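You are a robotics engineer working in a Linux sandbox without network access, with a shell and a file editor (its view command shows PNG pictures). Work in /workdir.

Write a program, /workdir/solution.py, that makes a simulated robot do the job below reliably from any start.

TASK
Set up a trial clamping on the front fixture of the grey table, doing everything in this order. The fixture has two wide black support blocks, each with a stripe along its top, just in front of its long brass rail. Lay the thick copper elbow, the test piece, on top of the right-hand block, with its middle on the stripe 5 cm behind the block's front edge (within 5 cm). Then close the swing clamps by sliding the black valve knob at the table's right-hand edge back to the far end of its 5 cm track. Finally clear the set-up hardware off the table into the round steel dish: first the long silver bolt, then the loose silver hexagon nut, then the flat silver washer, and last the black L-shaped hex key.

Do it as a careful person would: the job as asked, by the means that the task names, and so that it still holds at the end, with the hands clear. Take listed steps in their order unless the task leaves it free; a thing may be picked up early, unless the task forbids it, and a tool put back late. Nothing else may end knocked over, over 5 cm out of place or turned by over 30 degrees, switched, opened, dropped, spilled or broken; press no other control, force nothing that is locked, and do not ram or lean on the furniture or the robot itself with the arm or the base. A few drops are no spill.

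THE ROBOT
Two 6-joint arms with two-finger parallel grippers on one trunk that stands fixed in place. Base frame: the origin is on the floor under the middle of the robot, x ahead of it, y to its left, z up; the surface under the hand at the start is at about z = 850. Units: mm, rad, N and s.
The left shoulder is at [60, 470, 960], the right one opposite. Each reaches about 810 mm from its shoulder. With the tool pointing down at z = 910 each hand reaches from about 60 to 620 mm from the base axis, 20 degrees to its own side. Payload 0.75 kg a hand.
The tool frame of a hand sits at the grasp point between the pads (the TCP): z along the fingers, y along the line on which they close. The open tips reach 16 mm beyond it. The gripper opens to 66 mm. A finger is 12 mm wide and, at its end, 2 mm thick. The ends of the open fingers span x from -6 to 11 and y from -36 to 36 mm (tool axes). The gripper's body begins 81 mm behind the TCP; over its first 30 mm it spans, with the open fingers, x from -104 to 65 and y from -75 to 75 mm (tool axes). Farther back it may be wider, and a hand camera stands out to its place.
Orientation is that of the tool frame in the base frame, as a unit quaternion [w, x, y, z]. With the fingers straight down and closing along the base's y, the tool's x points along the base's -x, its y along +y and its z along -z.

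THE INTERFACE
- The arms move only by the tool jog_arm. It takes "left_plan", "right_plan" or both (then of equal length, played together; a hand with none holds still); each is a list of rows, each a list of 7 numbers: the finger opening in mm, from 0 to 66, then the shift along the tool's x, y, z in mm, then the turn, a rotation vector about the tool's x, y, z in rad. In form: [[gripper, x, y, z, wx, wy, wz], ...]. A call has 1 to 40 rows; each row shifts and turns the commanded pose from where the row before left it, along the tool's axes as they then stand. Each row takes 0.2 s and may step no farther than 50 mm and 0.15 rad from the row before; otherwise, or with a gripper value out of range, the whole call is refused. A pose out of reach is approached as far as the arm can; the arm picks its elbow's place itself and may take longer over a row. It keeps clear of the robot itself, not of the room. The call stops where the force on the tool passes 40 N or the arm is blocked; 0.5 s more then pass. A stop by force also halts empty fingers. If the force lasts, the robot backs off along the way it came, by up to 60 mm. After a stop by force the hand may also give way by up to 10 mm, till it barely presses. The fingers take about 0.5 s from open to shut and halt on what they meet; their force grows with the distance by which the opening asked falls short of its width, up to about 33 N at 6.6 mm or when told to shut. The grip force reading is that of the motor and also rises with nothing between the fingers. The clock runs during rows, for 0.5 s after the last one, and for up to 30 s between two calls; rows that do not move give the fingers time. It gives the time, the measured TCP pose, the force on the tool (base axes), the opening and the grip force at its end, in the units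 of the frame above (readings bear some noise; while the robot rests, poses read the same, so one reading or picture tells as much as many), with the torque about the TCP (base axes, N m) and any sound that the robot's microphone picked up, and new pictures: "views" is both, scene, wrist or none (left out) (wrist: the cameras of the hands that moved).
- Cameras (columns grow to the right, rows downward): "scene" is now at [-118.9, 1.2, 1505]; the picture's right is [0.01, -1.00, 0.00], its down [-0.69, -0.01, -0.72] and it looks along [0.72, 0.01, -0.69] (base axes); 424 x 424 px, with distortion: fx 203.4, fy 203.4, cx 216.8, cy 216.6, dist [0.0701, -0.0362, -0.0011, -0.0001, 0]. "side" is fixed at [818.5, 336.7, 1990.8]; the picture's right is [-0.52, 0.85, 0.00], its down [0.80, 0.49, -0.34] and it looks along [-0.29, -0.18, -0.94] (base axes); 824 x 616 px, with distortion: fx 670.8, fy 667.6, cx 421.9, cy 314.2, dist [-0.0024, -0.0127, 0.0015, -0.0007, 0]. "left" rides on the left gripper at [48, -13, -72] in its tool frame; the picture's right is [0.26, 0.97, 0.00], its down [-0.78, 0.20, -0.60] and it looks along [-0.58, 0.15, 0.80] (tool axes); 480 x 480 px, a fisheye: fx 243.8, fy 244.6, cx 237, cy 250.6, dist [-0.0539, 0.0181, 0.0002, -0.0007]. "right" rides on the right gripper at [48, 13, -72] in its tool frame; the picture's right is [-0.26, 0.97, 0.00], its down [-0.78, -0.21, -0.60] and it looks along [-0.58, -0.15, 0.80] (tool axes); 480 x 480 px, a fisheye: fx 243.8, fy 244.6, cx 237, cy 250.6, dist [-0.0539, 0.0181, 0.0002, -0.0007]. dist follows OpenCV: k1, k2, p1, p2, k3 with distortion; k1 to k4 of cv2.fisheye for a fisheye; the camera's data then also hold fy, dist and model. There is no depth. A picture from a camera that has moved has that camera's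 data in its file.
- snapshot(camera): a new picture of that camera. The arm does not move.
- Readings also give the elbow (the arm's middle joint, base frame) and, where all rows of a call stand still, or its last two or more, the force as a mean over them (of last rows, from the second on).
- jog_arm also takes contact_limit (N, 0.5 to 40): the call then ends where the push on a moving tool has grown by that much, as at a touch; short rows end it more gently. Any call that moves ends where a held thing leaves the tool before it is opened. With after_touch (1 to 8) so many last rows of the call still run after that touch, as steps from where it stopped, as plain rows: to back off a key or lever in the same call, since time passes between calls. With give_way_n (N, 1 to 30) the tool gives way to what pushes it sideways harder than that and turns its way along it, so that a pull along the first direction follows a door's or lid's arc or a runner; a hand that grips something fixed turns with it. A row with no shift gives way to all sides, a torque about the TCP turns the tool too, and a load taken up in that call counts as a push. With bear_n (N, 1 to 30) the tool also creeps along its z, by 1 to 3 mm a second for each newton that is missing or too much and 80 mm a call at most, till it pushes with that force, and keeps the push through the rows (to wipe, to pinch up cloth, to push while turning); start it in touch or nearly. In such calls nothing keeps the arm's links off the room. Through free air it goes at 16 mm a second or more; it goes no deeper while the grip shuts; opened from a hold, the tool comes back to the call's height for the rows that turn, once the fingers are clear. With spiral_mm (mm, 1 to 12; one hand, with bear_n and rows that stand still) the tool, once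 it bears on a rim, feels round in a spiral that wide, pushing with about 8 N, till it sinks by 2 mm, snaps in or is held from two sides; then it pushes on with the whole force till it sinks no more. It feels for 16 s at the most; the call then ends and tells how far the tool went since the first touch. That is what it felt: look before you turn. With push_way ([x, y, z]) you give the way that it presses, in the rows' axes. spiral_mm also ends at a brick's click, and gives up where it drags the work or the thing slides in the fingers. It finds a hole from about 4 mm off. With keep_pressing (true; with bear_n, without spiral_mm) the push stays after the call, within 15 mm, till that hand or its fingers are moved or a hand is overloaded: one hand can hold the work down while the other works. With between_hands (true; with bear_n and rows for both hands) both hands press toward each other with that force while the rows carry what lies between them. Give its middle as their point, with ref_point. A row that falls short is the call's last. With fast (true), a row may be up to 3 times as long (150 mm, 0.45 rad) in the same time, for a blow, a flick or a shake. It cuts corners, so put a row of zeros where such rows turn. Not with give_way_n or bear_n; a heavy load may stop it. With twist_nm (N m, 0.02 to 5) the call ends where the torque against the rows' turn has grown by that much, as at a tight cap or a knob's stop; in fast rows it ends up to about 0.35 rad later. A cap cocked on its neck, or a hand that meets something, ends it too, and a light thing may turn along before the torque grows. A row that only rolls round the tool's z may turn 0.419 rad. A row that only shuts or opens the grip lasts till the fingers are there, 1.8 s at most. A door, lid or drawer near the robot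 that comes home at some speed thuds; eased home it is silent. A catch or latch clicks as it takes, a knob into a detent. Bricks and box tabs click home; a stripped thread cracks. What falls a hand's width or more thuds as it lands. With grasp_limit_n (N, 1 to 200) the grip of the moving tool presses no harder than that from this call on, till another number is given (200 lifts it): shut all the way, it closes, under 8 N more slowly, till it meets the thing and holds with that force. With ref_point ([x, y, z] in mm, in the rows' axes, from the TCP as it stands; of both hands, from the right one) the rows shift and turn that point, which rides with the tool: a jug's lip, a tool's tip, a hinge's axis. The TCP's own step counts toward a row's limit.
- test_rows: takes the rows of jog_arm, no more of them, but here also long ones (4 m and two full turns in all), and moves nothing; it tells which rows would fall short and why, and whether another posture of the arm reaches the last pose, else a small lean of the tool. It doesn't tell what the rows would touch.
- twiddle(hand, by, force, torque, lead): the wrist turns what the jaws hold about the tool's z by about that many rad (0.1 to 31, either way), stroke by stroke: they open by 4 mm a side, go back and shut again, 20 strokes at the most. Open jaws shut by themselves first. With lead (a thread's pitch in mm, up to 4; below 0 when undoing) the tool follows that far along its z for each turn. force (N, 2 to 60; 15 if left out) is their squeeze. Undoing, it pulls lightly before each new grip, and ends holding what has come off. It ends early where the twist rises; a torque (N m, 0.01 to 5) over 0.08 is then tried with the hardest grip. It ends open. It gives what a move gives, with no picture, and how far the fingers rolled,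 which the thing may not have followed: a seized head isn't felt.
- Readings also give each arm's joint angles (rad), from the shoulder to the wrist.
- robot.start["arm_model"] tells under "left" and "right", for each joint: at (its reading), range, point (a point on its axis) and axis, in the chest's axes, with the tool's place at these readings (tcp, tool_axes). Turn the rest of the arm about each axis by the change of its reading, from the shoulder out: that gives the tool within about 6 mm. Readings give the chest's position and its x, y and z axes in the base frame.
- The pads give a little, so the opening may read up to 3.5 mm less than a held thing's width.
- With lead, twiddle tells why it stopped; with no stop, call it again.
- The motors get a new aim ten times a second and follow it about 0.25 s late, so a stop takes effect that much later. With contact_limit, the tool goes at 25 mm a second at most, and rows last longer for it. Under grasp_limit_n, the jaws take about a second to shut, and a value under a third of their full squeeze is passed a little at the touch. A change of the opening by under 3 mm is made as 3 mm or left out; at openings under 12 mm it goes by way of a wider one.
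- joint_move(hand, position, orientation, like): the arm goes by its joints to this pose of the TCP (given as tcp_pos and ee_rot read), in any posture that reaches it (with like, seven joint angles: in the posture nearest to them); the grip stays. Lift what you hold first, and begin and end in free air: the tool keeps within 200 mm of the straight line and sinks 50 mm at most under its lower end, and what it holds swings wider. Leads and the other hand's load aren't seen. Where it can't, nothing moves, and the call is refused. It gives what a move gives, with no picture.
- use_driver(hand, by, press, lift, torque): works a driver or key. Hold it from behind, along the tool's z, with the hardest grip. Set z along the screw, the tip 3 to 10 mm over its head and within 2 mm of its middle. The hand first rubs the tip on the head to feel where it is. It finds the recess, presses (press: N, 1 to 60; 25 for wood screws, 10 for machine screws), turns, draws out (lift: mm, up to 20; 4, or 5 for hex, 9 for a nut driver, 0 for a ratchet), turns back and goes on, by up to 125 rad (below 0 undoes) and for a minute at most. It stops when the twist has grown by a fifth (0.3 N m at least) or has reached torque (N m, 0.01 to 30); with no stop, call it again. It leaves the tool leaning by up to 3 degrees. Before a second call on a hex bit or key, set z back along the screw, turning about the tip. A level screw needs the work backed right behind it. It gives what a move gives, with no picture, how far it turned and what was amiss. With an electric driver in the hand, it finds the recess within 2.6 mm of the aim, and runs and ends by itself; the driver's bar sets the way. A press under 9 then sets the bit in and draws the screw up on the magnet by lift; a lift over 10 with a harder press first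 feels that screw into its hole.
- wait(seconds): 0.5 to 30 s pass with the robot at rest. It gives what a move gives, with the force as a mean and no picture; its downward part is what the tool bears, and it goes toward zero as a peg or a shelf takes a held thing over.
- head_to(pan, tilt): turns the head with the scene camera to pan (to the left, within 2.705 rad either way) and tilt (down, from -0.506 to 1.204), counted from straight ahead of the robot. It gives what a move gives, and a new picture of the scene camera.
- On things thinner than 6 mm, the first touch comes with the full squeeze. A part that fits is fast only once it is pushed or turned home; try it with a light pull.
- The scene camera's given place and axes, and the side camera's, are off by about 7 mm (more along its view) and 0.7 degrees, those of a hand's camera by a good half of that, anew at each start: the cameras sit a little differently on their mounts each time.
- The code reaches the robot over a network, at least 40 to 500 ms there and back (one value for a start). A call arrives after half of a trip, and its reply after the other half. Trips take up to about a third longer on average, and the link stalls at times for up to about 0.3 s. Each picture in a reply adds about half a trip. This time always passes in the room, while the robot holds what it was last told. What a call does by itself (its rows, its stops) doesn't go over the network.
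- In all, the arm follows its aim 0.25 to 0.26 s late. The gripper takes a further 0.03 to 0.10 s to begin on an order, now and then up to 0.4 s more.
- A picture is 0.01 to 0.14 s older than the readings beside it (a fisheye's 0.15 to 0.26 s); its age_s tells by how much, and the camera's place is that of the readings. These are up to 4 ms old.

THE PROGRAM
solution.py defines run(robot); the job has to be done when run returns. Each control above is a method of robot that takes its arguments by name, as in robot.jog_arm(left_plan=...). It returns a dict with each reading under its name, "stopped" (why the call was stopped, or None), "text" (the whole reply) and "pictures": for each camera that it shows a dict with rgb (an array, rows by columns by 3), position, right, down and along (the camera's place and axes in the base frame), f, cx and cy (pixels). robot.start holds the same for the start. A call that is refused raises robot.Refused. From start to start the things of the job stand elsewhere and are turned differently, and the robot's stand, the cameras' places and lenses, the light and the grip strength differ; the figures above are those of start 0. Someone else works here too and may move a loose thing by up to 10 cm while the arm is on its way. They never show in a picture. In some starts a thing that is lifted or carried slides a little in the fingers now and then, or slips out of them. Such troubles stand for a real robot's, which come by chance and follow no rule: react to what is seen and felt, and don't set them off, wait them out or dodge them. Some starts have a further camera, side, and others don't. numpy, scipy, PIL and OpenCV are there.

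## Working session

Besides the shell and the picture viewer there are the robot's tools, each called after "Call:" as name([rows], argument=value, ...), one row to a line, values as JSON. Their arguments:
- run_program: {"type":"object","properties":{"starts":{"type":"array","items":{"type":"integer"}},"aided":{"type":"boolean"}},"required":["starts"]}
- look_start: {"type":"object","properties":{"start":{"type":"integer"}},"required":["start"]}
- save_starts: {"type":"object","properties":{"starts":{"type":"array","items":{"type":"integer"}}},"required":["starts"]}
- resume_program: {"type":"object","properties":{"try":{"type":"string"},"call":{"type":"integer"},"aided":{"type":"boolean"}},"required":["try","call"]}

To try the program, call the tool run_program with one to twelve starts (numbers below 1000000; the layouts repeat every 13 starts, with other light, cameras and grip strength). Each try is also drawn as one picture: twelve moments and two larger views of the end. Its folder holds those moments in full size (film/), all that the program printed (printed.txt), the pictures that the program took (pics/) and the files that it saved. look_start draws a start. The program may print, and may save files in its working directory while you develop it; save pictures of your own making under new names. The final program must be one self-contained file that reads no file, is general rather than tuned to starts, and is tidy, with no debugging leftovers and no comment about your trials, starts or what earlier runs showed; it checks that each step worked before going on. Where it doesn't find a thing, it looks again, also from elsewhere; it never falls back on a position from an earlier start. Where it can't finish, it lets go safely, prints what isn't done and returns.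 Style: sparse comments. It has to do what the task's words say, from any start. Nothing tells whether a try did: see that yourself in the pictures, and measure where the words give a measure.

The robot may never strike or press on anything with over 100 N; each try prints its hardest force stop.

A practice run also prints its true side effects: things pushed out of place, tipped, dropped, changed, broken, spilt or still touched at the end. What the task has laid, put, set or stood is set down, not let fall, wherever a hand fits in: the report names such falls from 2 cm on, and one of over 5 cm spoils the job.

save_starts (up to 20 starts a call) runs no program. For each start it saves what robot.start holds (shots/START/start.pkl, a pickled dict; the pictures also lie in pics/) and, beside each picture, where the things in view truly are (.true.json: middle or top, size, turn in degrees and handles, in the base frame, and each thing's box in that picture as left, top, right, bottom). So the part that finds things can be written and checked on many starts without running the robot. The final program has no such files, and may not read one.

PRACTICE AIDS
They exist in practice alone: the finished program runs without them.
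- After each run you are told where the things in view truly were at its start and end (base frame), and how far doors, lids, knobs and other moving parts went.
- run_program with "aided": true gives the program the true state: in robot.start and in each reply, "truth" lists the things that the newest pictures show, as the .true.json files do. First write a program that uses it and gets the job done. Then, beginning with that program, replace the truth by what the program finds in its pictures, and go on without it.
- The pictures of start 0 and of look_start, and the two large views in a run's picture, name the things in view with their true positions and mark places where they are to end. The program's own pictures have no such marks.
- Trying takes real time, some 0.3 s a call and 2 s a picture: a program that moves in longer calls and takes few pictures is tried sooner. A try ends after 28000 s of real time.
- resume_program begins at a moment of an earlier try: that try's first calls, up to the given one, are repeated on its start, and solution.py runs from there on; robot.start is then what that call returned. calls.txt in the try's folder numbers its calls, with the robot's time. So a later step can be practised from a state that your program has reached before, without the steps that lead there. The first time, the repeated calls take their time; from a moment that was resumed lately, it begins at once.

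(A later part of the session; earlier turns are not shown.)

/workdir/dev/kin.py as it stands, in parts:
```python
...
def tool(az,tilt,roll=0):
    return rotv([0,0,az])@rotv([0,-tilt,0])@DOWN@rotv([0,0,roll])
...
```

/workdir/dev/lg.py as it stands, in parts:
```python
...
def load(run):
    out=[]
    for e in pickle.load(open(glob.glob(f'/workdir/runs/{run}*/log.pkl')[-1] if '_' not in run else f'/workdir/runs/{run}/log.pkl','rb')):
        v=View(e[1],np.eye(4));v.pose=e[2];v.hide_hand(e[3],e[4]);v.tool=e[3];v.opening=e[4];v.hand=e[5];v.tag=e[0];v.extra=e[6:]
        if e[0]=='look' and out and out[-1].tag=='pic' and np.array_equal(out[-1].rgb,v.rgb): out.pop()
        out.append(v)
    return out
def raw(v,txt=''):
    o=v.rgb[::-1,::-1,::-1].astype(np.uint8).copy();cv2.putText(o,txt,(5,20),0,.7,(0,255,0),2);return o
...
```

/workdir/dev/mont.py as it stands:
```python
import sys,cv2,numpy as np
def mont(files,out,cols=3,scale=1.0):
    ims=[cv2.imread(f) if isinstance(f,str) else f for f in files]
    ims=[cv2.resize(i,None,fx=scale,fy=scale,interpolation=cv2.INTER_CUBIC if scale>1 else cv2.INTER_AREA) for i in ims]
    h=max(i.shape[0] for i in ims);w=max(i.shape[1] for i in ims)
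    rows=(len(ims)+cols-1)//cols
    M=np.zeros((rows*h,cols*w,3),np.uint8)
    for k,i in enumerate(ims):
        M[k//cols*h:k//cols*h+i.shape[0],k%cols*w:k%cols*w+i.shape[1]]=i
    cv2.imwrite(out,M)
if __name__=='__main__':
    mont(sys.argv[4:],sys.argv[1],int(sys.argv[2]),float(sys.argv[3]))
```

```bash
cd /workdir && cat src/p8_job.py; cat dev/hook.py; cat dev/lg.py dev/rs.py
```

```text
# ---------------------------------------------------------------- the job

ELBOW_SPOT = np.array([BLOCK[0, 0] + 50, BLOCK[1].mean() - 13.5])
TOP = (-10, 312, -10, 1215)
DISH_GRID = Grid.around((0, 0), 64, 1.0, FLOOR_HEIGHT + 3)


class Goal:
    """Where a thing may be set down: its poses with their costs, their height and the hand's lift."""

    def __init__(self, lies_, floor, lift):
        self.lies, self.floor, self.lift = lies_, floor, lift


def around(xy, reach):
    return (max(xy[0] - reach, TOP[0]), min(xy[0] + reach, TOP[1]),
            max(xy[1] - reach, TOP[2]), min(xy[1] + reach, TOP[3]))


def cheapest(options):
    return min(options, key=lambda option: option[0])


class Job:
    def __init__(self, robot):
        self.robot = robot
        self.arms = [Arm(robot, "left"), Arm(robot, "right")]
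        self.map = TableMap()
        self.loose, self.things, self.last_seen = list(KINDS), {}, {}
        self.dish, self.dish_blur = None, 9.0
        self.brass, self.contents, self.kept_free = np.zeros(DISH_GRID.pts.shape[:2], bool), [], None

    # ------------------------------------------------ seeing

    def get_bearings(self):
        """Finds the table with the head camera and starts the map from that picture."""
        for arm in self.arms:
            arm.park()
        level, pic = frame(-TABLE_HEIGHT * Z), self.robot.start["pictures"]["scene"]
        table, fit = find_table(View(pic, level))
        for extra, other_pan in zip((0, 0.2, -0.2, 0.1, -0.1, 0.3, -0.3), (0, 0.6, -0.6, 1.1, -1.1, 0.3, -0.3)):
            x, y = apply(table, [(150, 420, 0)])[0, :2] - pic["position"][:2]
            pan = np.arctan2(y, x) + extra if fit > 0.4 else other_pan
            pic = self.robot.head_to(pan=float(pan), tilt=0.8)["pictures"]["scene"]
            table, fit = find_table(View(pic, level))
            base = np.linalg.inv(table) @ level
            view = View(pic, base)
            for arm in self.arms:
                arm.base = base
                for link in arm.links():
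                    view.cover(view.free, link, 1)
            if fit > 0.4 and settle_on_screws(view) >= 5:
                self.notice_dish(view)
                self.map.add(view, self.bare(view))
                return
        raise Trouble("the table was not found")

    def without_fixture(self, view):
        free = view.free.copy()
        for body in FIXED:
            view.cover(free, body, 1)
        if self.dish is not None:
            view.cover(free, np.r_[circle(DISH_RIM + 3, DISH_HEIGHT, 16), circle(70, 0, 16)] + np.r_[self.dish, 0], 1)
        return free

    def bare(self, view, free=None, but=None):
        """Mask of the pixels that show none of the known things."""
        free = self.without_fixture(view) if free is None else free.copy()
        for thing in self.things.values():
            for part in thing.parts if thing.kind is not but else ():
                view.cover(free, part, 2)
        return free

    def look(self, arm):
        """Locates the hand by its latest picture and brings the things' places up to date."""
        spread = arm.camera_spread()
        view = arm.view()
        guess = view.pose.copy()
        for turn in [np.zeros(3)] + [s * axis for axis in (Z, X, Y) for s in (2, -2)]:
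            view.pose = frame(guess[:3, 3], rot(turn * np.sqrt(np.diag(spread)[3:])) @ guess[:3, :3])
            match, info = self.map.align(view, self.bare, spread * (1 + turn @ turn))
            off = twist(guess, view.pose)
            view.sure = match > 0.4 and off @ np.linalg.solve(spread + np.diag([4] * 3 + [1e-4] * 3), off) < 50
            if view.sure:
                arm.correct(view.pose, info)
                break
        view.pose = arm.camera()
        if view.sure:
            view.shows_dish = self.notice_dish(view)
            self.notice_things(view)
            self.map.add(view, self.bare(view))
        return view

    def notice_dish(self, view):
        xy, fit, known = self.dish, 0.0, self.dish is not None
        if known:
            shown = view.flat((circle(DISH_RIM, DISH_HEIGHT) + np.r_[xy, 0])[None])[1].mean()
            if shown < 0.4 or view.footprint(np.r_[xy, 0]) > max(2.2, self.dish_blur):
                return False
            xy, fit = find_dish(view, around(xy, 14))
        if fit < 0.3:
            wide = find_dish(view, around(self.dish, 130) if known else (20, 280, 20, 1100))
            xy, fit = max((xy, fit), wide, key=lambda found: found[1])
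        if fit < 0.22:
            return False
        blur_mm = view.footprint(np.r_[xy, 0])
        if not known or np.linalg.norm(xy - self.dish) > 6 or blur_mm < 1.2 * self.dish_blur:
            self.dish, self.dish_blur = xy, blur_mm
            if blur_mm < 1.6:
                brass, seen = brass_on_floor(view, xy, DISH_GRID)
                self.brass[seen] = brass[seen]
        return True

    def notice_things(self, view):
        fixture = self.without_fixture(view)
        area = around(view.eye[:2] + 0.5 * view.eye[2] * view.pose[:2, 2], 1.1 * view.eye[2])
        if area[1] - area[0] < 40 or area[3] - area[2] < 40:
            return
        for kind in self.loose:
            known, free = self.things.get(kind), self.bare(view, fixture, but=kind)
            if known is not None:
                shown = view.flat(np.concatenate(known.parts)[None], None, free)[1].mean()
                if shown < 0.85 or view.footprint(np.r_[known.xy, 0]) > max(1.3, known.blur_mm):
                    continue
                again = refine(view, known, free)
                if again.score > 0.85 * kind.enough:
                    if again.blur_mm < 1.3 * known.blur_mm or np.linalg.norm(again.xy - known.xy) > 4:
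                        self.things[kind] = again
                    continue
                self.last_seen[kind] = self.things.pop(kind).xy
            found = spot(view, kind, area, free)
            if found is not None and found.score > kind.enough and found.blur_mm < 1.9:
                self.things[kind] = found

    def aim_camera(self, target, distance, heading=0.0, arms=None):
        """Takes a picture of a place with the hand that does it most easily; returns that arm."""
        room = self.room()
        options = [(cost + 0.8 * arm.parked, arm, pose) for arm in arms or self.arms
                   for cost, pose in viewpoints(arm, np.array(target, float), distance, heading, room)]
        if not options:
            return None
        _, arm, pose = cheapest(options)
        if arm.load is None:
            arm.grip = 66.0
        self.travel(arm, pose, picture=True)
        return arm

    def look_at(self, *place):
        arm = self.aim_camera(*place)
        return arm and self.look(arm)

    def search(self, kinds):
        """Looks over the table until these things and the dish are found."""
        places = [((*xy, 0), 230, heading) for kind, xy in self.last_seen.items()
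                  if kind in kinds and kind not in self.things for heading in (0, 1.3, -1.3)]
        places += [((130, y, 0), 260, 0) for y in (90, 280, 470, 660, 850)]
        places += [((x, y, 0), 230, heading) for x, heading in ((200, 0.9), (60, -0.9)) for y in range(60, 1150, 170)]
        for place in places:
            if self.dish is not None and all(kind in self.things for kind in kinds):
                break
            self.look_at(*place)

    # ------------------------------------------------ moving

    def room(self, but=None):
        bodies = [circle(7, 3, 8) + head * [1, 1, 0] for head in SCREW_HEADS] + FIXED
        bodies += [circle(95, 170) + arm.place * [1, 1, 0] for arm in self.arms]
        bodies += [part for thing in self.things.values() if thing.kind is not but for part in thing.parts]
        bodies.sort(key=lambda pts: pts[:, 2].max())
        if self.dish is not None:
            n, blobs = cv2.connectedComponents(self.brass.astype(np.uint8))
            screws = [DISH_GRID.pts[blobs == i] + 4 * Z for i in range(1, n) if (blobs == i).sum() > 5]
            kept = self.kept_free if self.kept_free and but is not KEY and KEY in self.loose else []
            bodies += [pts + np.r_[self.dish, 0] for pts in DISH_STEPS + kept + screws + self.contents]
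        return Room(bodies)

    def travel(self, arm, goal, picture=False):
        for other in self.arms:
            if other is not arm and not other.parked:
                self.retire(other)
        room = self.room()
        for _ in range(4):
            path = route(arm, goal, room)
            if path is None:
                ready = arm.pose_at(np.array([(arm.q[0] + arm.joints(goal)[0]) / 2, 0.15, 1.5, 0, 1.2, 0]))
                path = route(arm, ready, room)
                if path is None:
                    break
                arm.follow(path)
            elif arm.follow(path, picture):
                return
        raise Mishap("the %s hand found no free way" % arm.name)

    def rise(self, arm):
        """Lifts the hand straight up, clear of what is under it."""
        tips = apply(arm.pose, fingers(arm.opening))
        ground = self.room().heights[Room.cells(tips)].max()
        lift = max(ground + 25, PICK_LIFT) - tips[:, 2].min()
        if lift > 3:
            arm.follow(line(arm.pose, shifted(arm.pose, lift * Z), 12))

    def retire(self, arm):
        """Takes the empty hand up and back to its own side."""
        self.rise(arm)
        path = route(arm, arm.base @ arm.rest, self.room())
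        if path is None or not arm.follow(path):
            arm.follow(line(arm.pose, shifted(arm.pose, 90 * Z - 40 * arm.pose[:3, 2]), 20))
            arm.park()
        arm.parked = True

    # ------------------------------------------------ picking and placing

    def plan(self, thing, goal_for, arms):
        """The best (cost, arm, grasp, pose of the thing when set down)."""
        room = self.room(but=thing.kind)
        options = [(cost + (0.5 if arm.parked else 0.1 * abs(arm.joints(pose)[5] - arm.q[5])), arm, pose)
                   for arm in arms for cost, pose in grasps(arm, thing, room)]
        goals = {arm: goal_for(arm, thing, room) for arm in arms}
        best = (np.inf, None, None, None)
        for cost, arm, pose in sorted(options, key=lambda option: option[0]):
            if cost + goals[arm].lies[1].min() < best[0] - 0.15:
                more, _, lie = put_down(arm, thing, np.linalg.inv(pose) @ thing.pose, room, goals[arm])
                best = cheapest([best, (cost + more, arm, pose, lie)])
        return best

    def approach(self, kind, goal_for):
        """Hovers over the thing until a close picture confirms it; tells whether this hand reaches the goal."""
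        arm = held = planned = direct = None
        for _ in range(7):
            self.search([kind])
            if kind not in self.things:
                raise Trouble("the %s was not found" % kind.name)
            thing = self.things[kind]
            if held is None or not thing.near(planned):
                _, arm, grasp, _ = self.plan(thing, goal_for, self.arms)
                direct = arm is not None
                if not direct:
                    _, arm, grasp, _ = self.plan(thing, self.between_arms, self.arms)
                if arm is None:
                    raise Trouble("no hand can take the %s" % kind.name)
                held = np.linalg.inv(grasp) @ thing.pose
            planned, thing.blur_mm, arm.grip = thing, 9.0, 66.0
            self.travel(arm, shifted(thing.pose @ np.linalg.inv(held), PICK_LIFT * Z), picture=True)
            self.look(arm)
            thing = self.things.get(kind, planned)
            if thing is planned:
                self.last_seen[kind] = self.things.pop(kind, thing).xy
            elif thing.near(planned):
                return arm, thing, held, direct
        raise Trouble("the %s could not be made out from close by" % kind.name)

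    def grasp(self, arm, thing, held):
        kind, pose = thing.kind, thing.pose @ np.linalg.inv(held)
        arm.grip = kind.width + PICK_SPARE
        arm.steer(shifted(pose, (kind.height + 8) * Z))
        stop = arm.feel(pose, -Z, (0,) if kind is ELBOW else (0, 4, 8, 12))
        self.last_seen[kind] = self.things.pop(kind).xy
        if stop is not None and stop < -6:
            raise Mishap("the fingers met something on their way down")
        arm.set_fingers(0.0)
        if not max(kind.width - 5, 1.2) < arm.opening < kind.width + 4:
            raise Mishap("the fingers missed it")
        arm.load = apply(held, kind.sprinkle * [1, thing.flip, 1])
        self.loose.remove(kind)
        arm.move(shifted(pose, PICK_LIFT * Z), 10)

    def lower_and_release(self, arm, pose, lift):
        """Sets the load down where the hand feels the ground; returns how far under the pose that was."""
        arm.steer(shifted(pose, 18 * Z))
        stop = arm.feel(pose, -Z, np.arange(-12, 17, 4.0))
        arm.load = None
        arm.set_fingers(min(arm.opening + 2 + RELEASE_SPARE, 66.0))
        arm.move(shifted(pose, lift * Z), 10, picture=True)
        return np.inf if stop is None else stop

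    def transfer(self, kind, goal_for, set_down):
        arm = None
        for _ in range(9):
            try:
                if arm is None or arm.load is None:
                    arm, thing, held, direct = self.approach(kind, goal_for)
                    self.grasp(arm, thing, held)
                if direct:
                    return set_down(arm, thing, held)
                self.set_on_table(arm, thing, held, self.between_arms)
            except Mishap as mishap:
                print("%s: %s; trying again" % (kind.name, mishap))
                self.recover(kind)
            except Trouble:
                if arm is not None and arm.load is not None:
                    self.set_on_table(arm, thing, held, self.close_by)
                raise
        if arm is not None and arm.load is not None:
            self.set_on_table(arm, thing, held, self.close_by)
        raise Trouble("the %s could not be brought to its place" % kind.name)

    def recover(self, kind):
        for arm in self.arms:
            if arm.parked:
                continue
            if arm.load is None and arm.grip == 0:
                arm.set_fingers(kind.width + PICK_SPARE)
            try:
                self.rise(arm)
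            except Mishap:
                self.rise(arm)
            if arm.load is None and kind not in self.loose:
                self.loose.append(kind)
                self.last_seen[kind] = np.clip(arm.pose[:2, 3], 40, (250, 1150))

    def close_by(self, arm, thing, room):
        places = corners(np.arange(50, 250, 25.0), np.arange(50, 860, 25.0))
        return Goal(lies(thing, room, places, 0, np.linalg.norm(places - arm.pose[:2, 3], axis=1) / 200), 0, PICK_LIFT)

    def between_arms(self, arm, thing, room):
        """A free place on the table from which the other hand can take over."""
        other, = [a for a in self.arms if a is not arm]
        places = corners(np.arange(50, 250, 25.0), np.arange(50, 860, 25.0))
        far = np.maximum(*(np.linalg.norm(places - a.place[:2], axis=1) + 30 * (a is other) for a in self.arms))
        return Goal(lies(thing, room, places, 0, np.where(far > 640, np.inf, far / 30)), 0, PICK_LIFT)

    def set_on_table(self, arm, thing, held, goal_for):
        room = self.room()
        _, pose, lie = put_down(arm, thing, held, room, goal_for(arm, thing, room))
        if pose is None:
            raise Trouble("there is no free place for the %s" % thing.kind.name)
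        self.travel(arm, shifted(pose, PICK_LIFT * Z), picture=True)
        self.look(arm)
        self.lower_and_release(arm, pose, PICK_LIFT)
        self.loose.append(thing.kind)
        self.things[thing.kind] = thing.moved(lie)
        self.look(arm)

    # ------------------------------------------------ the steps

    def on_block(self, arm, thing, room):
        short = np.array([0.0, 4, 8, 12, 16])
        places = ELBOW_SPOT - short[:, None] * [1, 0]
        return Goal(lies(thing, room, places, BLOCK[2, 1], (short / 10) ** 2), BLOCK[2, 1], 34)

    def lay_elbow(self):
        self.transfer(ELBOW, self.on_block, self.set_on_block)

    def look_at_block(self, arm):
        arm.camera_spread()
        view = arm.view()
        shift, fit = find_block(view)
        view.sure = fit > 0.35
        if view.sure:
            arm.correct(shifted(view.pose, -shift), np.diag([0.5] * 3 + [0] * 3))
            view.pose = arm.camera()
        return view

    def set_on_block(self, arm, thing, held):
        room = self.room()
        goal = self.on_block(arm, thing, room)
        _, pose, _ = put_down(arm, thing, held, room, goal)
        if pose is None:
            raise Trouble("the block is out of reach")
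        self.travel(arm, shifted(pose, goal.lift * Z), picture=True)
        self.look_at_block(arm)
        self.lower_and_release(arm, pose, goal.lift)
        view = self.look_at_block(arm)
        x, y = ELBOW_SPOT
        laid = spot(view, ELBOW, (x - 70, x + 70, y - 70, y + 70), view.free, BLOCK[2, 1])
        print("  on block", laid and (laid.xy, laid.score))

    def close_clamps(self):
        c, room = corners(np.arange(-4, 5) * 0.15, np.arange(0.45, 0.9, 0.1)), self.room()
        R = pointing(c[:, 0], c[:, 1])
        touch = frame(np.array([KNOB[0, 0], KNOB[1].mean(), 38]) - 16 * R[..., 2] + 2.5 * R[..., 0], R)
        above, before, end = (shifted(touch, d) for d in ((-18, 0, 45), -18 * X, (KNOB_TRAVEL + 8) * X))
        options = []
        for arm in self.arms:
            cost = (np.max([arm.strain(poses) for poses in (above, before, end)], 0)
                    + c[:, 0] ** 2 + (c[:, 1] - 0.6) ** 2 + room.crowding(before, fingers(0), 21))
            options.append((cost.min(), arm, cost.argmin()))
        cost, arm, i = cheapest(options)
        if cost == np.inf:
            raise Trouble("the valve knob is out of reach")
        felt_end = False
        for heading in (0, 0, 0.4, -0.4, 0.2):
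            try:
                view = self.look_at((240, 65, 0), 210, heading, [arm])
                travel, fit = find_knob(view) if view and view.sure else (0, 0)
                print("  knob", travel, fit)
                if fit > 0.4 and travel > KNOB_TRAVEL - (5 if felt_end else 2):
                    return
                if fit > 0.4:
                    arm.grip = 0.0
                    self.travel(arm, above[i])
                    arm.steer(before[i])
                    stop = arm.feel(touch[i], X, np.r_[20, 40, KNOB_TRAVEL + np.arange(-3, 13, 3)])
                    felt_end = stop is not None and stop > KNOB_TRAVEL - 8
                    back = shifted(arm.pose, -15 * X)
                    arm.follow(np.r_[line(arm.pose, back, 8), line(back, shifted(back, (-15, 0, 45)), 15)])
            except Mishap:
                self.rise(arm)
        raise Trouble("the valve knob did not reach the end of its track")

    def in_dish(self, arm, thing, room):
        places = corners(*[np.arange(-54, 55, 3.0)] * 2)
        places = places[np.linalg.norm(places, axis=1) < DISH_FLOOR - 8]
        return Goal(lies(thing, room, places + self.dish, FLOOR_HEIGHT), FLOOR_HEIGHT, PICK_LIFT - FLOOR_HEIGHT)

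    def clear(self, kind):
        if self.kept_free is None and KEY in self.things:
            lie = self.plan(self.things[KEY], self.in_dish, self.arms)[3]
            if lie is not None:
                self.kept_free = self.things[KEY].moved(shifted(lie, -np.r_[self.dish, 0])).parts
        self.transfer(kind, self.in_dish, self.set_in_dish)

    def set_in_dish(self, arm, thing, held):
        hover = None
        for _ in range(6):
            room = self.room()
            goal = self.in_dish(arm, thing, room)
            _, pose, lie = put_down(arm, thing, held, room, goal)
            if pose is None:
                self.set_on_table(arm, thing, held, self.close_by)
                raise Mishap("this hand does not reach the dish")
            if hover is not None and gap(pose, hover)[0] < 50:
                break
            self.travel(arm, shifted(pose, goal.lift * Z), picture=True)
            self.dish_blur, hover = 9.0, pose
            if not self.look(arm).shows_dish:
                self.look_at((*self.dish, 0), 260, 0, [arm])
                hover = None
        else:
            raise Trouble("the dish was not found")
        self.travel(arm, shifted(pose, goal.lift * Z))
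        depth = self.lower_and_release(arm, pose, goal.lift)
        self.contents += thing.moved(shifted(lie, -np.r_[self.dish, 0])).parts
        self.look(arm)


def run(robot):
    job = Job(robot)
    steps = [("lay the copper elbow on the block", job.lay_elbow), ("close the swing clamps", job.close_clamps)]
    steps += [("put the %s into the dish" % kind.name, lambda kind=kind: job.clear(kind))
              for kind in (BOLT, NUT, WASHER, KEY)]
    try:
        job.get_bearings()
        job.search(KINDS)
        while steps:
            steps[0][1]()
            steps.pop(0)
    except (Trouble, robot.Refused) as trouble:
        print("Stopped: %s. Not done: %s." % (trouble, "; ".join(name for name, _ in steps)))
    for arm in job.arms:
        if not arm.parked:
            job.retire(arm)


# ---- dev hook
import pickle as _pk, time as _tm, traceback as _tb
np.set_printoptions(precision=1, suppress=True, linewidth=200)
_LOG = []
def _wrap(cls, name, after):
    f = getattr(cls, name)
    def g(self, *a, **k):
        r = f(self, *a, **k)
        after(self, r, *a, **k)
        return r
    setattr(cls, name, g)
def _al(self, r, view, m, spread): self.last = r[0]; self.tries = getattr(self, 'tries', 0) + 1
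_wrap(TableMap, 'align', _al)
_look = Job.look
def _lk(self, arm):
    g = arm.camera(); p0 = arm.pose; old = dict(self.things); d0 = self.dish; self.map.tries = 0
    v = _look(self, arm)
    ch = {k.name[0]: (t.xy.round(1).tolist(), int(np.degrees(t.yaw)), int(100 * t.score)) for k, t in self.things.items() if old.get(k) is not t}
    lost = [k.name for k in old if k not in self.things]
    print('L%d t%.0f %s at %s m%.2f/%d dp %s da %.1f' % (len([e for e in _LOG if e[0] == 'look']), arm.reply['t'], arm.name[0], arm.pose[:3, 3].round(), self.map.last, self.map.tries,
          (arm.pose - p0)[:3, 3], np.degrees(gap(p0, arm.pose)[1])), '' if v.sure else 'UNSURE', ch or '', ('LOST', lost) if lost else '', ('dish', self.dish) if self.dish is not d0 else '')
    _LOG.append(('look', v.pic, v.pose, arm.pose, arm.opening, arm.name, arm.q, arm.mount_shift, arm.load, self.dish))
    return v
Job.look = _lk
def _jog(self, r, rows, picture=False):
    if self.reply['stopped']: print('  STOP', self.name, self.pose[:3, 3], self.reply['stopped'], self.reply[self.name + '_ft_force'])
    if picture and self.name in (self.reply.get('pictures') or {}): _LOG.append(('pic', self.reply['pictures'][self.name], self.camera(), self.pose, self.opening, self.name))
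_wrap(Arm, 'jog', _jog)
_wrap(Arm, 'set_fingers', lambda s, r, o: o or print('  shut %.1f at' % s.opening, s.pose[:3, 3]))
_wrap(Arm, 'feel', lambda s, r, pose, way, st: print('  feel', r and round(r, 1), (s.pose - pose)[:3, 3], 'at', pose[:3, 3], 'lean %.0f' % np.degrees(np.arccos(-pose[2, 2])), 'F', s.reply[s.name + '_ft_force']))
_wrap(Job, 'plan', lambda s, r, th, g, a: print(' plan', th.kind.name, '%.1f' % r[0], r[1] and (r[1].name, 'lean %.0f' % np.degrees(np.arccos(-r[2][2, 2])), r[1].joints(r[2]).round(2).tolist())))
_fb = find_block
def find_block(v):
    r = _fb(v); print('  block', r[0], '%.2f' % r[1]); return r
_run = run
import builtins as _b
_out = open('dev.txt', 'w')
_short = []
def print(*a):
    _b.print(*a, file=_out, flush=True)
    if not str(a[0]).startswith((' ', 'L')) or 'STOP' in str(a[0]): _b.print(*[str(x)[:400] for x in a])
def run(robot):
    t = _tm.process_time()
    try:
        _run(robot)
    except Exception:
        print(_tb.format_exc()[-390:]); print(' ', _tb.format_exc())
    print('cpu %.0f' % (_tm.process_time() - t))
    _pk.dump(_LOG, open('log.pkl', 'wb'))
exec(open('/workdir/dev/common.py').read())
def load(run):
    out=[]
    for e in pickle.load(open(glob.glob(f'/workdir/runs/{run}*/log.pkl')[-1] if '_' not in run else f'/workdir/runs/{run}/log.pkl','rb')):
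        v=View(e[1],np.eye(4));v.pose=e[2];v.hide_hand(e[3],e[4]);v.tool=e[3];v.opening=e[4];v.hand=e[5];v.tag=e[0];v.extra=e[6:]
        if e[0]=='look' and out and out[-1].tag=='pic' and np.array_equal(out[-1].rgb,v.rgb): out.pop()
        out.append(v)
    return out
def raw(v,txt=''):
    o=v.rgb[::-1,::-1,::-1].astype(np.uint8).copy();cv2.putText(o,txt,(5,20),0,.7,(0,255,0),2);return o
if __name__=='__main__':
    V=load(sys.argv[1]);print([(i,v.tag[0],v.tool[:3,3].round().astype(int).tolist()) for i,v in enumerate(V)])
    if len(sys.argv)>2: mont([raw(V[int(k)],k) for k in sys.argv[2:]],'/workdir/v/a.png',4,.85)
import sys,glob,re
for d in sorted(glob.glob(f'/workdir/runs/{sys.argv[1]}_*'),key=lambda d:int(d.split('start')[-1])):
    L=open(d+'/dev.txt').read().split('\n')
    print('==',d.split('/')[-1])
    for l in L:
        if re.search(sys.argv[2],l): print(l[:int(sys.argv[3]) if len(sys.argv)>3 else 170])
```

```bash
cd /workdir && cut -c1-230 runs/008_start1/dev.txt; ls runs/008_start1 runs/008_start1/film | head -40
```

```text
L0 t14 r at [ 57.  96. 166.] m0.85/1 dp [-12.6   5.8   2.7] da 2.9  {'b': ([67.6, 131.3], 79, 77)}  
L1 t18 r at [ 57. 259. 159.] m0.89/1 dp [ 4.3 -1.2 -2.1] da 0.5  {'b': ([67.1, 129.4], 81, 87)}  ('dish', array([184., 212.]))
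L2 t30 l at [ 68. 474. 161.] m0.85/1 dp [-1.8  3.1 -1.9] da 2.7  {'c': ([224.3, 554.7], 150, 70)}  
L3 t34 l at [ 70. 660. 163.] m0.88/1 dp [ 3.1 -0.7  1.2] da 0.3    
L4 t38 l at [ 70. 849. 166.] m0.90/1 dp [1.1 0.8 0.7] da 0.2  {'h': ([214.0, 868.9], 269, 64)}  
L5 t53 r at [176.  32. 145.] m0.87/1 dp [-0.5 -1.8  2.1] da 0.2  {'b': ([68.2, 129.7], 78, 82)}  
L6 t56 r at [168. 194. 138.] m0.90/1 dp [ 0.7 -0.1 -1.1] da 0.1    ('dish', array([180., 212.]))
L7 t68 l at [154. 358. 128.] m0.91/1 dp [-0.1  1.5 -2.1] da 0.5  {'w': ([185.0, 384.0], 0, 96)}  ('dish', array([181., 211.]))
L8 t72 l at [176. 546. 145.] m0.91/1 dp [-0.1 -1.   0.9] da 0.2  {'c': ([223.7, 555.8], 152, 81)}  
L9 t75 l at [166. 705. 137.] m0.90/1 dp [ 0.2 -0.2  0.8] da 0.1  {'c': ([222.4, 554.5], 155, 72)}  
L10 t78 l at [179. 886. 149.] m0.91/1 dp [ 0.3 -0.4  0.4] da 0.1  {'h': ([214.7, 870.5], 270, 65)}  
L11 t81 l at [ 171. 1055.  143.] m0.86/1 dp [0.4 0.6 0. ] da 0.1    
L12 t89 l at [ 17. 141. 114.] m0.84/1 dp [ 2.5  3.4 -4. ] da 0.8  {'b': ([67.8, 129.3], 82, 85)}  
L13 t92 l at [ 36. 253. 145.] m0.92/1 dp [-1.  -1.3 -1.3] da 0.6    
L14 t95 l at [ 36. 425. 143.] m0.90/1 dp [-0.1 -0.6  1. ] da 0.3    
L15 t98 l at [ 33. 595. 146.] m0.89/1 dp [ 0.3 -1.3  1.2] da 0.4    
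L16 t101 l at [ 27. 772. 140.] m0.91/1 dp [-0.5 -1.1  0.9] da 0.5    
L17 t104 l at [ 24. 944. 136.] m0.88/1 dp [-0.2  0.1  0.4] da 0.4    
L18 t107 l at [  36. 1106.  143.] m0.82/1 dp [-0.8  1.2  0.1] da 0.4    
 plan copper elbow 0.7 ('left', 'lean 40', [-0.65, 0.63, 1.44, 0.68, 1.33, -2.07])
L19 t116 l at [205. 540.  78.] m0.91/1 dp [ 0.6 -0.1 -0.1] da 1.0  {'c': ([224.2, 557.1], 152, 77)}  
  feel None [ 1.8 -0.   0.5] at [205.  544.8  19.6] lean 40 F [1.5, -1.5, 5.2]
  shut 0.0 at [207.1 545.4  18.4]
copper elbow: the fingers missed it; trying again
L20 t133 l at [175. 555. 137.] m0.87/1 dp [ 0.  -1.1  1.1] da 0.3  {'c': ([148.3, 491.9], 167, 75)}  
 plan copper elbow 0.5 ('left', 'lean 40', [-0.82, 0.68, 1.35, 0.52, 1.56, -2.31])
L21 t139 l at [131. 478.  76.] m0.88/1 dp [-0.   1.3 -1.5] da 0.5  {'c': ([149.3, 494.6], 164, 75)}  
  feel None [-0.9 -0.3 -0.3] at [133.  478.6  19.6] lean 40 F [3.7, -3.3, 5.9]
  shut 23.5 at [132.2 478.4  18.5]
  block [ 5.   4.5 -5.5] 0.76
  feel -0.7 [ 1.4 -1.9  0.7] at [434.5 563.9 110.2] lean 46 F [32.4, -8.9, 1.6]
  block [-0.5 -0.5  1.5] 0.74
  on block (array([463.1, 549.1]), 0.5104931592941284)
L22 t179 r at [211.  62. 123.] m0.87/1 dp [-0.9  0.6  0.6] da 0.1    ('dish', array([181., 215.]))
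  knob 0.5 0.96698284
  STOP right [327.8  58.2  49.6] stopped in row 3 (right hand): the force on the tool passed its limit at 40 N (the readings are from after the stop); the commanded pose is now the measured one [11.2, 8.3, 3.9]
  feel 48.3 [48.3  1.7 -0.8] at [279.5  56.5  50.3] lean 32 F [11.2, 8.3, 3.9]
L23 t198 r at [214.  65. 126.] m0.91/1 dp [ 0.3  0.1 -0.1] da 0.0  {'n': ([243.2, 64.2], 44, 73)}  ('dish', array([181., 215.]))
  knob 49.625 0.9272855
 plan hex key 4.7 ('left', 'lean 23', [0.14, 0.44, 1.67, 0.43, 1.02, -1.68])
 plan bolt 1.2 ('right', 'lean 0', [0.86, 0.49, 1.54, -0.05, 1.12, -0.57])
L24 t205 r at [ 68. 128.  73.] m0.91/1 dp [ 0.4  0.3 -0.7] da 0.1  {'b': ([67.4, 129.6], 78, 88)}  ('dish', array([181., 210.]))
  feel -0.3 [-0.1  2.4  0.3] at [ 67.3 129.1  16. ] lean 0 F [5.8, 8.4, -1.9]
  shut 8.5 at [ 68.9 130.9  16.4]
bolt: it slipped out of the fingers; trying again
L25 t224 r at [ 20. 132. 145.] m0.89/1 dp [-0.8  0.7 -0.3] da 0.2  {'b': ([62.3, 135.1], 82, 74)}  
 plan bolt 1.4 ('right', 'lean 6', [0.9, 0.54, 1.45, -0.11, 1.25, -0.51])
L26 t233 r at [ 64. 134.  72.] m0.92/1 dp [ 0.7 -0.7 -0.2] da 0.2  {'b': ([62.6, 134.6], 82, 85)}  ('dish', array([180., 214.]))
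  feel 0.2 [ 1.4 -0.1 -0.2] at [ 62.7 134.9  16.2] lean 6 F [7.0, 6.7, 16.9]
  shut 8.5 at [ 60.6 137.   15.9]
L27 t248 r at [182. 173.  75.] m0.87/1 dp [0.  0.2 0.6] da 0.2    ('dish', array([179., 213.]))
  feel -6.8 [2.  1.5 6.8] at [181.1 172.9  30.6] lean 4 F [25.4, 21.8, 0.8]
L28 t260 r at [183. 174.  77.] m0.87/1 dp [-0.5 -0.2 -1.6] da 0.3    ('dish', array([179., 213.]))
 plan nut 16.4 ('right', 'lean 11', [0.6, 0.71, 1.14, -0.21, 1.17, 0.92])
L29 t264 r at [244.  63.  77.] m0.85/1 dp [ 0.7 -0.2  1.5] da 0.2    
L30 t266 r at [208.  64. 147.] m0.92/1 dp [-0.2  0.   0.9] da 0.1  {'n': ([242.7, 64.2], 29, 70)}  
L31 t268 r at [244.  64.  73.] m0.88/1 dp [-0.1 -0.1 -0.7] da 0.1    
L32 t271 r at [207.  64. 148.] m0.93/1 dp [ 0.1 -0.1  0.6] da 0.1  {'n': ([242.7, 64.2], 44, 71)}  
L33 t273 r at [246.  66.  70.] m0.90/1 dp [ 0.   0.1 -0.5] da 0.0    
L34 t276 r at [206.  65. 149.] m0.95/1 dp [-0.  -0.1  0.5] da 0.0  {'n': ([242.7, 63.7], 20, 70)}  
 plan nut 16.5 ('right', 'lean 11', [0.61, 0.78, 1.03, -0.25, 1.29, 1.36])
L35 t280 r at [243.  63.  72.] m0.90/1 dp [-0.2  0.1 -1. ] da 0.1  {'n': ([243.4, 63.9], 44, 77)}  
 plan nut 16.4 ('right', 'lean 11', [0.46, 0.79, 1.01, 0.15, 1.32, 1.73])
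L36 t283 r at [245.  58.  74.] m0.90/1 dp [0.7 0.4 0.5] da 0.3  {'n': ([243.1, 64.1], 44, 91)}  
  feel -14.3 [ 0.5  0.7 14.3] at [244.4  59.2  16.2] lean 11 F [8.6, 3.7, 21.6]
nut: the fingers met something on their way down; trying again
L37 t295 r at [208.  61. 144.] m0.94/1 dp [-0.  -0.8  0.3] da 0.2  {'n': ([242.7, 64.2], 44, 71)}  
 plan nut 7.6 ('right', 'lean 29', [0.69, 0.61, 1.41, -0.57, 0.89, 1.25])
L38 t298 r at [239.  68.  77.] m0.92/1 dp [-0.8  0.4 -0.1] da 0.1    
L39 t301 r at [208.  63. 143.] m0.95/1 dp [ 0.5 -0.1  0.3] da 0.2    
L40 t305 r at [235.  31. 144.] m0.88/1 dp [ 0.8 -0.4 -0.5] da 0.3  {'n': ([243.3, 64.2], 9, 80)}  
 plan nut 6.4 ('right', 'lean 23', [0.6, 0.57, 1.45, -0.27, 0.78, 0.57])
L41 t309 r at [240.  63.  75.] m0.87/1 dp [-0.4 -0.8  0.2] da 0.1    
L42 t312 r at [209.  66. 145.] m0.96/1 dp [-0.6  1.   0.3] da 0.2    
L43 t316 r at [234.  29. 147.] m0.90/1 dp [ 0.8 -0.5 -0.3] da 0.1  {'n': ([243.1, 63.7], 10, 82)}  
L44 t321 r at [239.  63.  74.] m0.88/1 dp [-0.8  0.2 -0.3] da 0.2    
L45 t323 r at [208.  64. 146.] m0.96/1 dp [-0.3  0.2  0.3] da 0.1  {'n': ([242.7, 63.7], 49, 71)}  
 plan nut 5.1 ('right', 'lean 29', [0.68, 0.59, 1.45, -0.56, 0.83, 1.16])
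L46 t326 r at [237.  65.  76.] m0.92/1 dp [-0.3 -0.  -0. ] da 0.1    
L47 t329 r at [209.  64. 145.] m0.96/1 dp [ 0.1  0.2 -0.1] da 0.1  {'n': ([242.7, 63.7], 49, 71)}  
L48 t332 r at [238.  64.  74.] m0.93/1 dp [-0.  -0.3  0.1] da 0.1    
L49 t334 r at [208.  64. 146.] m0.96/1 dp [0.2 0.3 0.1] da 0.1  {'n': ([242.7, 63.7], 49, 71)}  
L50 t337 r at [238.  66.  75.] m0.93/1 dp [-0.1  0.  -0.1] da 0.0    
L51 t340 r at [209.  65. 146.] m0.97/1 dp [ 0.1 -0.1  0.2] da 0.1  {'n': ([243.2, 63.7], 29, 71)}  
L52 t343 r at [240.  65.  74.] m0.93/1 dp [-0.3 -0.  -0.6] da 0.1    
Stopped: the nut could not be made out from close by. Not done: put the nut into the dish; put the washer into the dish; put the hex key into the dish.
cpu 36
runs/008_start1:
calls.txt
dev.txt
film
film.png
log.pkl
pics
printed.txt
solution.py

runs/008_start1/film:
00_0s.png
01_14s.png
02_45s.png
03_75s.png
04_95s.png
05_116s.png
06_141s.png
07_167s.png
08_205s.png
09_264s.png
10_312s.png
11_349s.png
```

```bash
cd /workdir && python dev/lg.py 008_start1 | cut -c1-2500
```

```text
[(0, 'l', [57, 96, 166]), (1, 'l', [57, 259, 159]), (2, 'l', [68, 474, 161]), (3, 'l', [70, 660, 163]), (4, 'l', [70, 849, 166]), (5, 'l', [176, 32, 145]), (6, 'l', [168, 194, 138]), (7, 'l', [154, 358, 128]), (8, 'l', [176, 546, 145]), (9, 'l', [166, 705, 137]), (10, 'l', [179, 886, 149]), (11, 'l', [171, 1055, 143]), (12, 'l', [17, 141, 114]), (13, 'l', [36, 253, 145]), (14, 'l', [36, 425, 143]), (15, 'l', [33, 595, 146]), (16, 'l', [27, 772, 140]), (17, 'l', [24, 944, 136]), (18, 'l', [36, 1106, 143]), (19, 'l', [205, 540, 78]), (20, 'l', [175, 555, 137]), (21, 'l', [131, 478, 76]), (22, 'p', [432, 563, 142]), (23, 'p', [437, 562, 148]), (24, 'l', [211, 62, 123]), (25, 'l', [214, 65, 126]), (26, 'l', [68, 128, 73]), (27,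 'l', [20, 132, 145]), (28, 'l', [64, 134, 72]), (29, 'l', [182, 173, 75]), (30, 'l', [183, 174, 77]), (31, 'l', [244, 63, 77]), (32, 'l', [208, 64, 147]), (33, 'l', [244, 64, 73]), (34, 'l', [207, 64, 148]), (35, 'l', [246, 66, 70]), (36, 'l', [206, 65, 149]), (37, 'l', [243, 63, 72]), (38, 'l', [245, 58, 74]), (39, 'l', [208, 61, 144]), (40, 'l', [239, 68, 77]), (41, 'l', [208, 63, 143]), (42, 'l', [235, 31, 144]), (43, 'l', [240, 63, 75]), (44, 'l', [209, 66, 145]), (45, 'l', [234, 29, 147]), (46, 'l', [239, 63, 74]), (47, 'l', [208, 64, 146]), (48, 'l', [237, 65, 76]), (49, 'l', [209, 64, 145]), (50, 'l', [238, 64, 74]), (51, 'l', [208, 64, 146]), (52, 'l', [238, 66, 75]), (53, 'l', [209, 65, 146]), (54, 'l', [240, 65, 74])]
```

```bash
cd /workdir && python dev/lg.py 008_start1 0 5 24 25 31 32 38 40 >/dev/null
```

```text
(no output)
```

View /workdir/v/a.png

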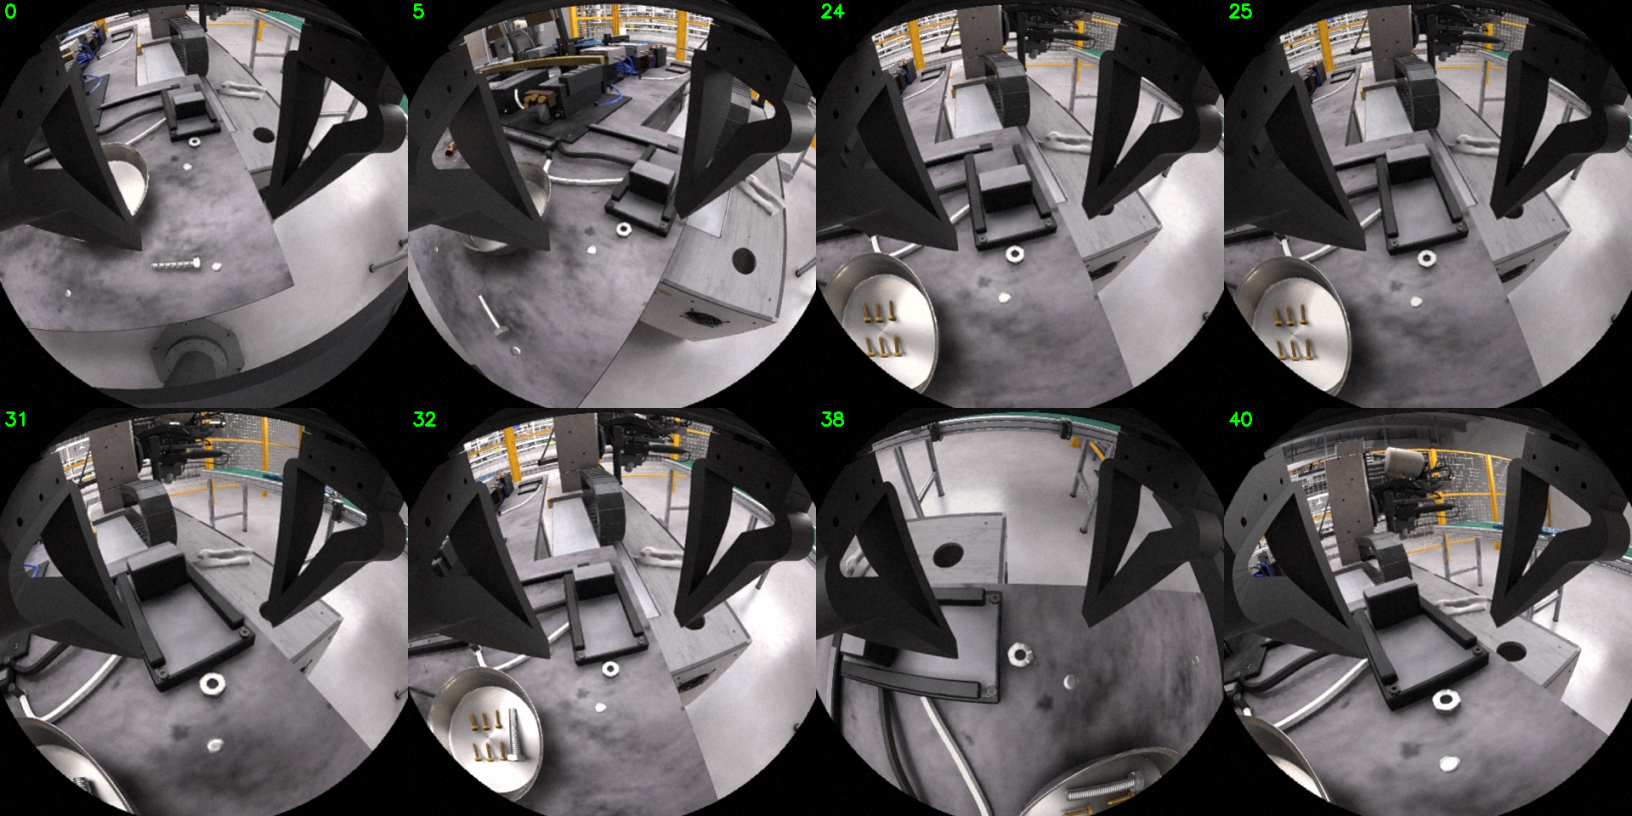

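```bash
cd /workdir && python dev/rs.py 008 'STOP|block|trying' 330 | sed -e 's/the force on the tool passed its limit at 40 N (the readings are from after the stop); the commanded pose is now the measured one//' | cut -c1-200
```

```text
== 008_start1
copper elbow: the fingers missed it; trying again
  block [ 5.   4.5 -5.5] 0.76
  block [-0.5 -0.5  1.5] 0.74
  on block (array([463.1, 549.1]), 0.5104931592941284)
  STOP right [327.8  58.2  49.6] stopped in row 3 (right hand):  [11.2, 8.3, 3.9]
bolt: it slipped out of the fingers; trying again
nut: the fingers met something on their way down; trying again
== 008_start2
  block [ 5.5 -3.  -1.5] 0.79
  block [ 2.   0.  -0.5] 0.67
  on block (array([447.1, 554.3]), 0.4296601414680481)
washer: the fingers missed it; trying again
== 008_start3
  block [  3.5  -6.5 -10.5] 0.77
  block [ 3.  2. -1.] 0.65
  on block (array([464.3, 552.7]), 0.5012668967247009)
  STOP left [104.2 142.6  17.2] stopped in row 1 (left hand):  [-6.1, 2.7, -1.4]
bolt: the fingers missed it; trying again
  STOP left [105.  141.   17.1] stopped in row 1 (left hand):  [-7.0, 1.7, -1.2]
bolt: the fingers missed it; trying again
  STOP left [108.1 141.1  17.5] stopped in row 1 (left hand):  [-3.2, 1.7, 1.9]
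bolt: the fingers missed it; trying again
  STOP left [116.3 524.3  11. ] stopped in row 1 (left hand):  [0.2, -1.6, 0.7]
== 008_start4
  block [ 5.   1.5 -2. ] 0.79
  block [ 2.  -0.5  0. ] 0.61
  on block (array([458.7, 559.5]), 0.38011759519577026)
  STOP left [120.5 439.2  16.2] stopped in row 1 (left hand):  [-4.8, 2.7, -1.6]
washer: the fingers missed it; trying again
== 008_start5
  block [4.5 5.5 0. ] 0.69
  STOP left [426.5 546.3 122.8] stopped in row 3 (left hand):  [-25.1, 8.9, -7.2]
copper elbow: the left arm was stopped; trying again
  block [ 0.5 -1.5 -0.5] 0.72
  STOP left [427.7 546.8 129.1] stopped in row 3 (left hand):  [-25.7, 8.8, -6.9]
copper elbow: the left arm was stopped; trying again
  block [-0.5  0.   0. ] 0.66
  block [-5.   3.5  5. ] 0.62
  on block (array([463.9, 551.9]), 0.5160999298095703)
  STOP right [327.   57.8  52.7] stopped in row 3 (right hand):  [-0.8, 0.2, 0.0]
  STOP right [106.1  59.3  17.9] stopped in row 1 (right hand):  [1.5, 1.4, -0.4]
  STOP left [140.8 259.8  47.8] stopped in row 4 (left hand):  [-2.5, 4.4, -1.5]
washer: the left arm was stopped; trying again
  STOP left [142.2 260.5  41.9] stopped in row 2 (left hand):  [-1.0, 0.7, -1.1]
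hex key: it slipped out of the fingers; trying again
== 008_start6
  block [ 7.5 10.5  5. ] 0.68
  block [ 0.5 -1.5 -1.5] 0.66
  on block (array([459.9, 549.5]), 0.454047292470932)
  STOP right [328.   60.6  53.2] stopped in row 3 (right hand):  [-10.0, -7.1, -3.0]
== 008_start7
  block [ 4.   6.5 -2.5] 0.77
  block [ 0.  -2.   0.5] 0.68
  on block (array([447.1, 557.5]), 0.513748049736023)
== 008_start8
  block [4.5 2.  4. ] 0.74
  STOP left [431.  547.4 124.7] stopped in row 2 (left hand):  [-27.2, 10.4, -7.3]
copper elbow: the left arm was stopped; trying again
  block [ 0.5 -0.5 -1.5] 0.80
  block [-7.5  6.   7.5] 0.59
  on block (array([462.7, 552.3]), 0.5812401175498962)
  STOP right [327.1  56.3  49.6] stopped in row 3 (right hand):  [-1.2, -0.4, 0.2]
== 008_start9
  block [4.  3.5 1.5] 0.65
  block [-0.5 -0.5 -1. ] 0.65
  on block (array([457.5, 551.1]), 0.5958395004272461)
== 008_start10
copper elbow: the fingers missed it; trying again
  block [4.5 2.  2. ] 0.51
  block [ 2.5  0.5 -1. ] 0.35
  on block (array([480.3, 550.3]), 0.416625440120697)
  STOP right [440.4 508.6 139.8] stopped in row 3 (right hand):  [-21.0, -10.0, -2.0]
  STOP right [328.1  54.4  52.7] stopped in row 3 (right hand):  [-0.8, -0.4, 0.6]
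== 008_start11
  block [ 5.   1.  -3.5] 0.76
  block [ 1.5 -1.  -1. ] 0.62
  on block (array([464.3, 547.1]), 0.4033350944519043)
  STOP right [329.9  57.   50.8] stopped in row 3 (right hand):  [-1.1, -1.4, 0.3]
== 008_start12
  block [ 5.5 -0.5  0. ] 0.74
  block [ 1.  -0.5 -1. ] 0.70
  on block (array([454.3, 551.5]), 0.46338826417922974)
```

```bash
cd /workdir && cat > dev/blk.py <<'EOF'
import sys
sys.argv=sys.argv[:1]+sys.argv[1:]
args=sys.argv[1:]
exec(open('/workdir/dev/lg.py').read().split("if __name__")[0])
ims=[]
for s in args[1:]:
    V=load(f'{args[0]}_start{s}')
    P=[v for v in V if v.tool[0,3]>380]
    for v in P[-2:]: ims.append(raw(v,s))
mont(ims,'/workdir/v/a.png',4,.85)
EOF
python dev/blk.py 008 4 9 12 11; cat dev/common.py | head -40
```

```text
import sys,glob,pickle,json,time,os
sys.path.insert(0,'/workdir/dev')
from mont import mont
exec(''.join(open(f).read() for f in sorted(glob.glob('/workdir/src/p*.py'))))
np.set_printoptions(precision=1,suppress=True,linewidth=200)
OFF={0:(0,0),1:(0,50),2:(0,0),3:(-100,500),4:(0,50),5:(0,0),6:(0,100),7:(0,100),8:(0,0),9:(-100,400),10:(0,-400),11:(0,0),12:(0,0)}
def truebase(s):
    dx,dy=OFF[s%13]; return frame([-296.9-dx,304.6-dy,-850])
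def truth(s):
    th={}
    for f in glob.glob(f'/workdir/shots/{s%13}/pics/*.true.json'):
        for t in json.load(open(f))['things']:
            if 'centre' in t: th[t['name']]=(apply(truebase(s),[t['centre']])[0],np.radians(t.get('yaw',0)))
    return th
class MapView:
    """offline map posing as a view"""
    def __init__(s):
        s.grey=np.log(cv2.imread('/workdir/dev/map1.png').astype(np.float32).mean(2)+12); s.eye=np.array([150,600,1e5])
    def footprint(s,p): return np.full(p.shape[:2],1.)
    def flat(s,p,img,free): return cv2.remap(img,1305-p[...,1],605-p[...,0],cv2.INTER_LINEAR),~(((p[...,0]>250)&((p[...,1]<255)|((p[...,1]>875)&(p[...,1]<1035))))|((abs(p[...,0]-127)<18)&(p[...,1]>870)&(p[...,1]<1100)))
def truemap():
    m=TableMap();m.add(MapView(),None);return m
def toolpose(r,h):
    w,x,y,z=r[h+'_ee_rot'];return frame(r[h+'_tcp_pos'],Rotation.from_quat([x,y,z,w]).as_matrix())
def masker(s):
    th=truth(s)
    def f(v):
        m=v.free.copy()
        v.cover(m,np.r_[circle(80,42,12),circle(75,0,12)]+th['screw dish'][0]*[1,1,0])
        for n,r,h in (('copper elbow',38,25),('bolt',34,17),('nut',12,8)): v.cover(m,np.r_[circle(r,h,8),circle(r,0,8)]+th[n][0]*[1,1,0])
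        v.cover(m,corners((252,400),(5,100),(0,50)));v.cover(m,corners((255,315),(885,1020),(0,110)))
        return m
    return f
def show(v,g,gamma=1):
    o=v.flat(g.pts,v.rgb)[0][::-1,::-1,::-1];return (255*(o/255)**gamma).astype(np.uint8).copy()
```

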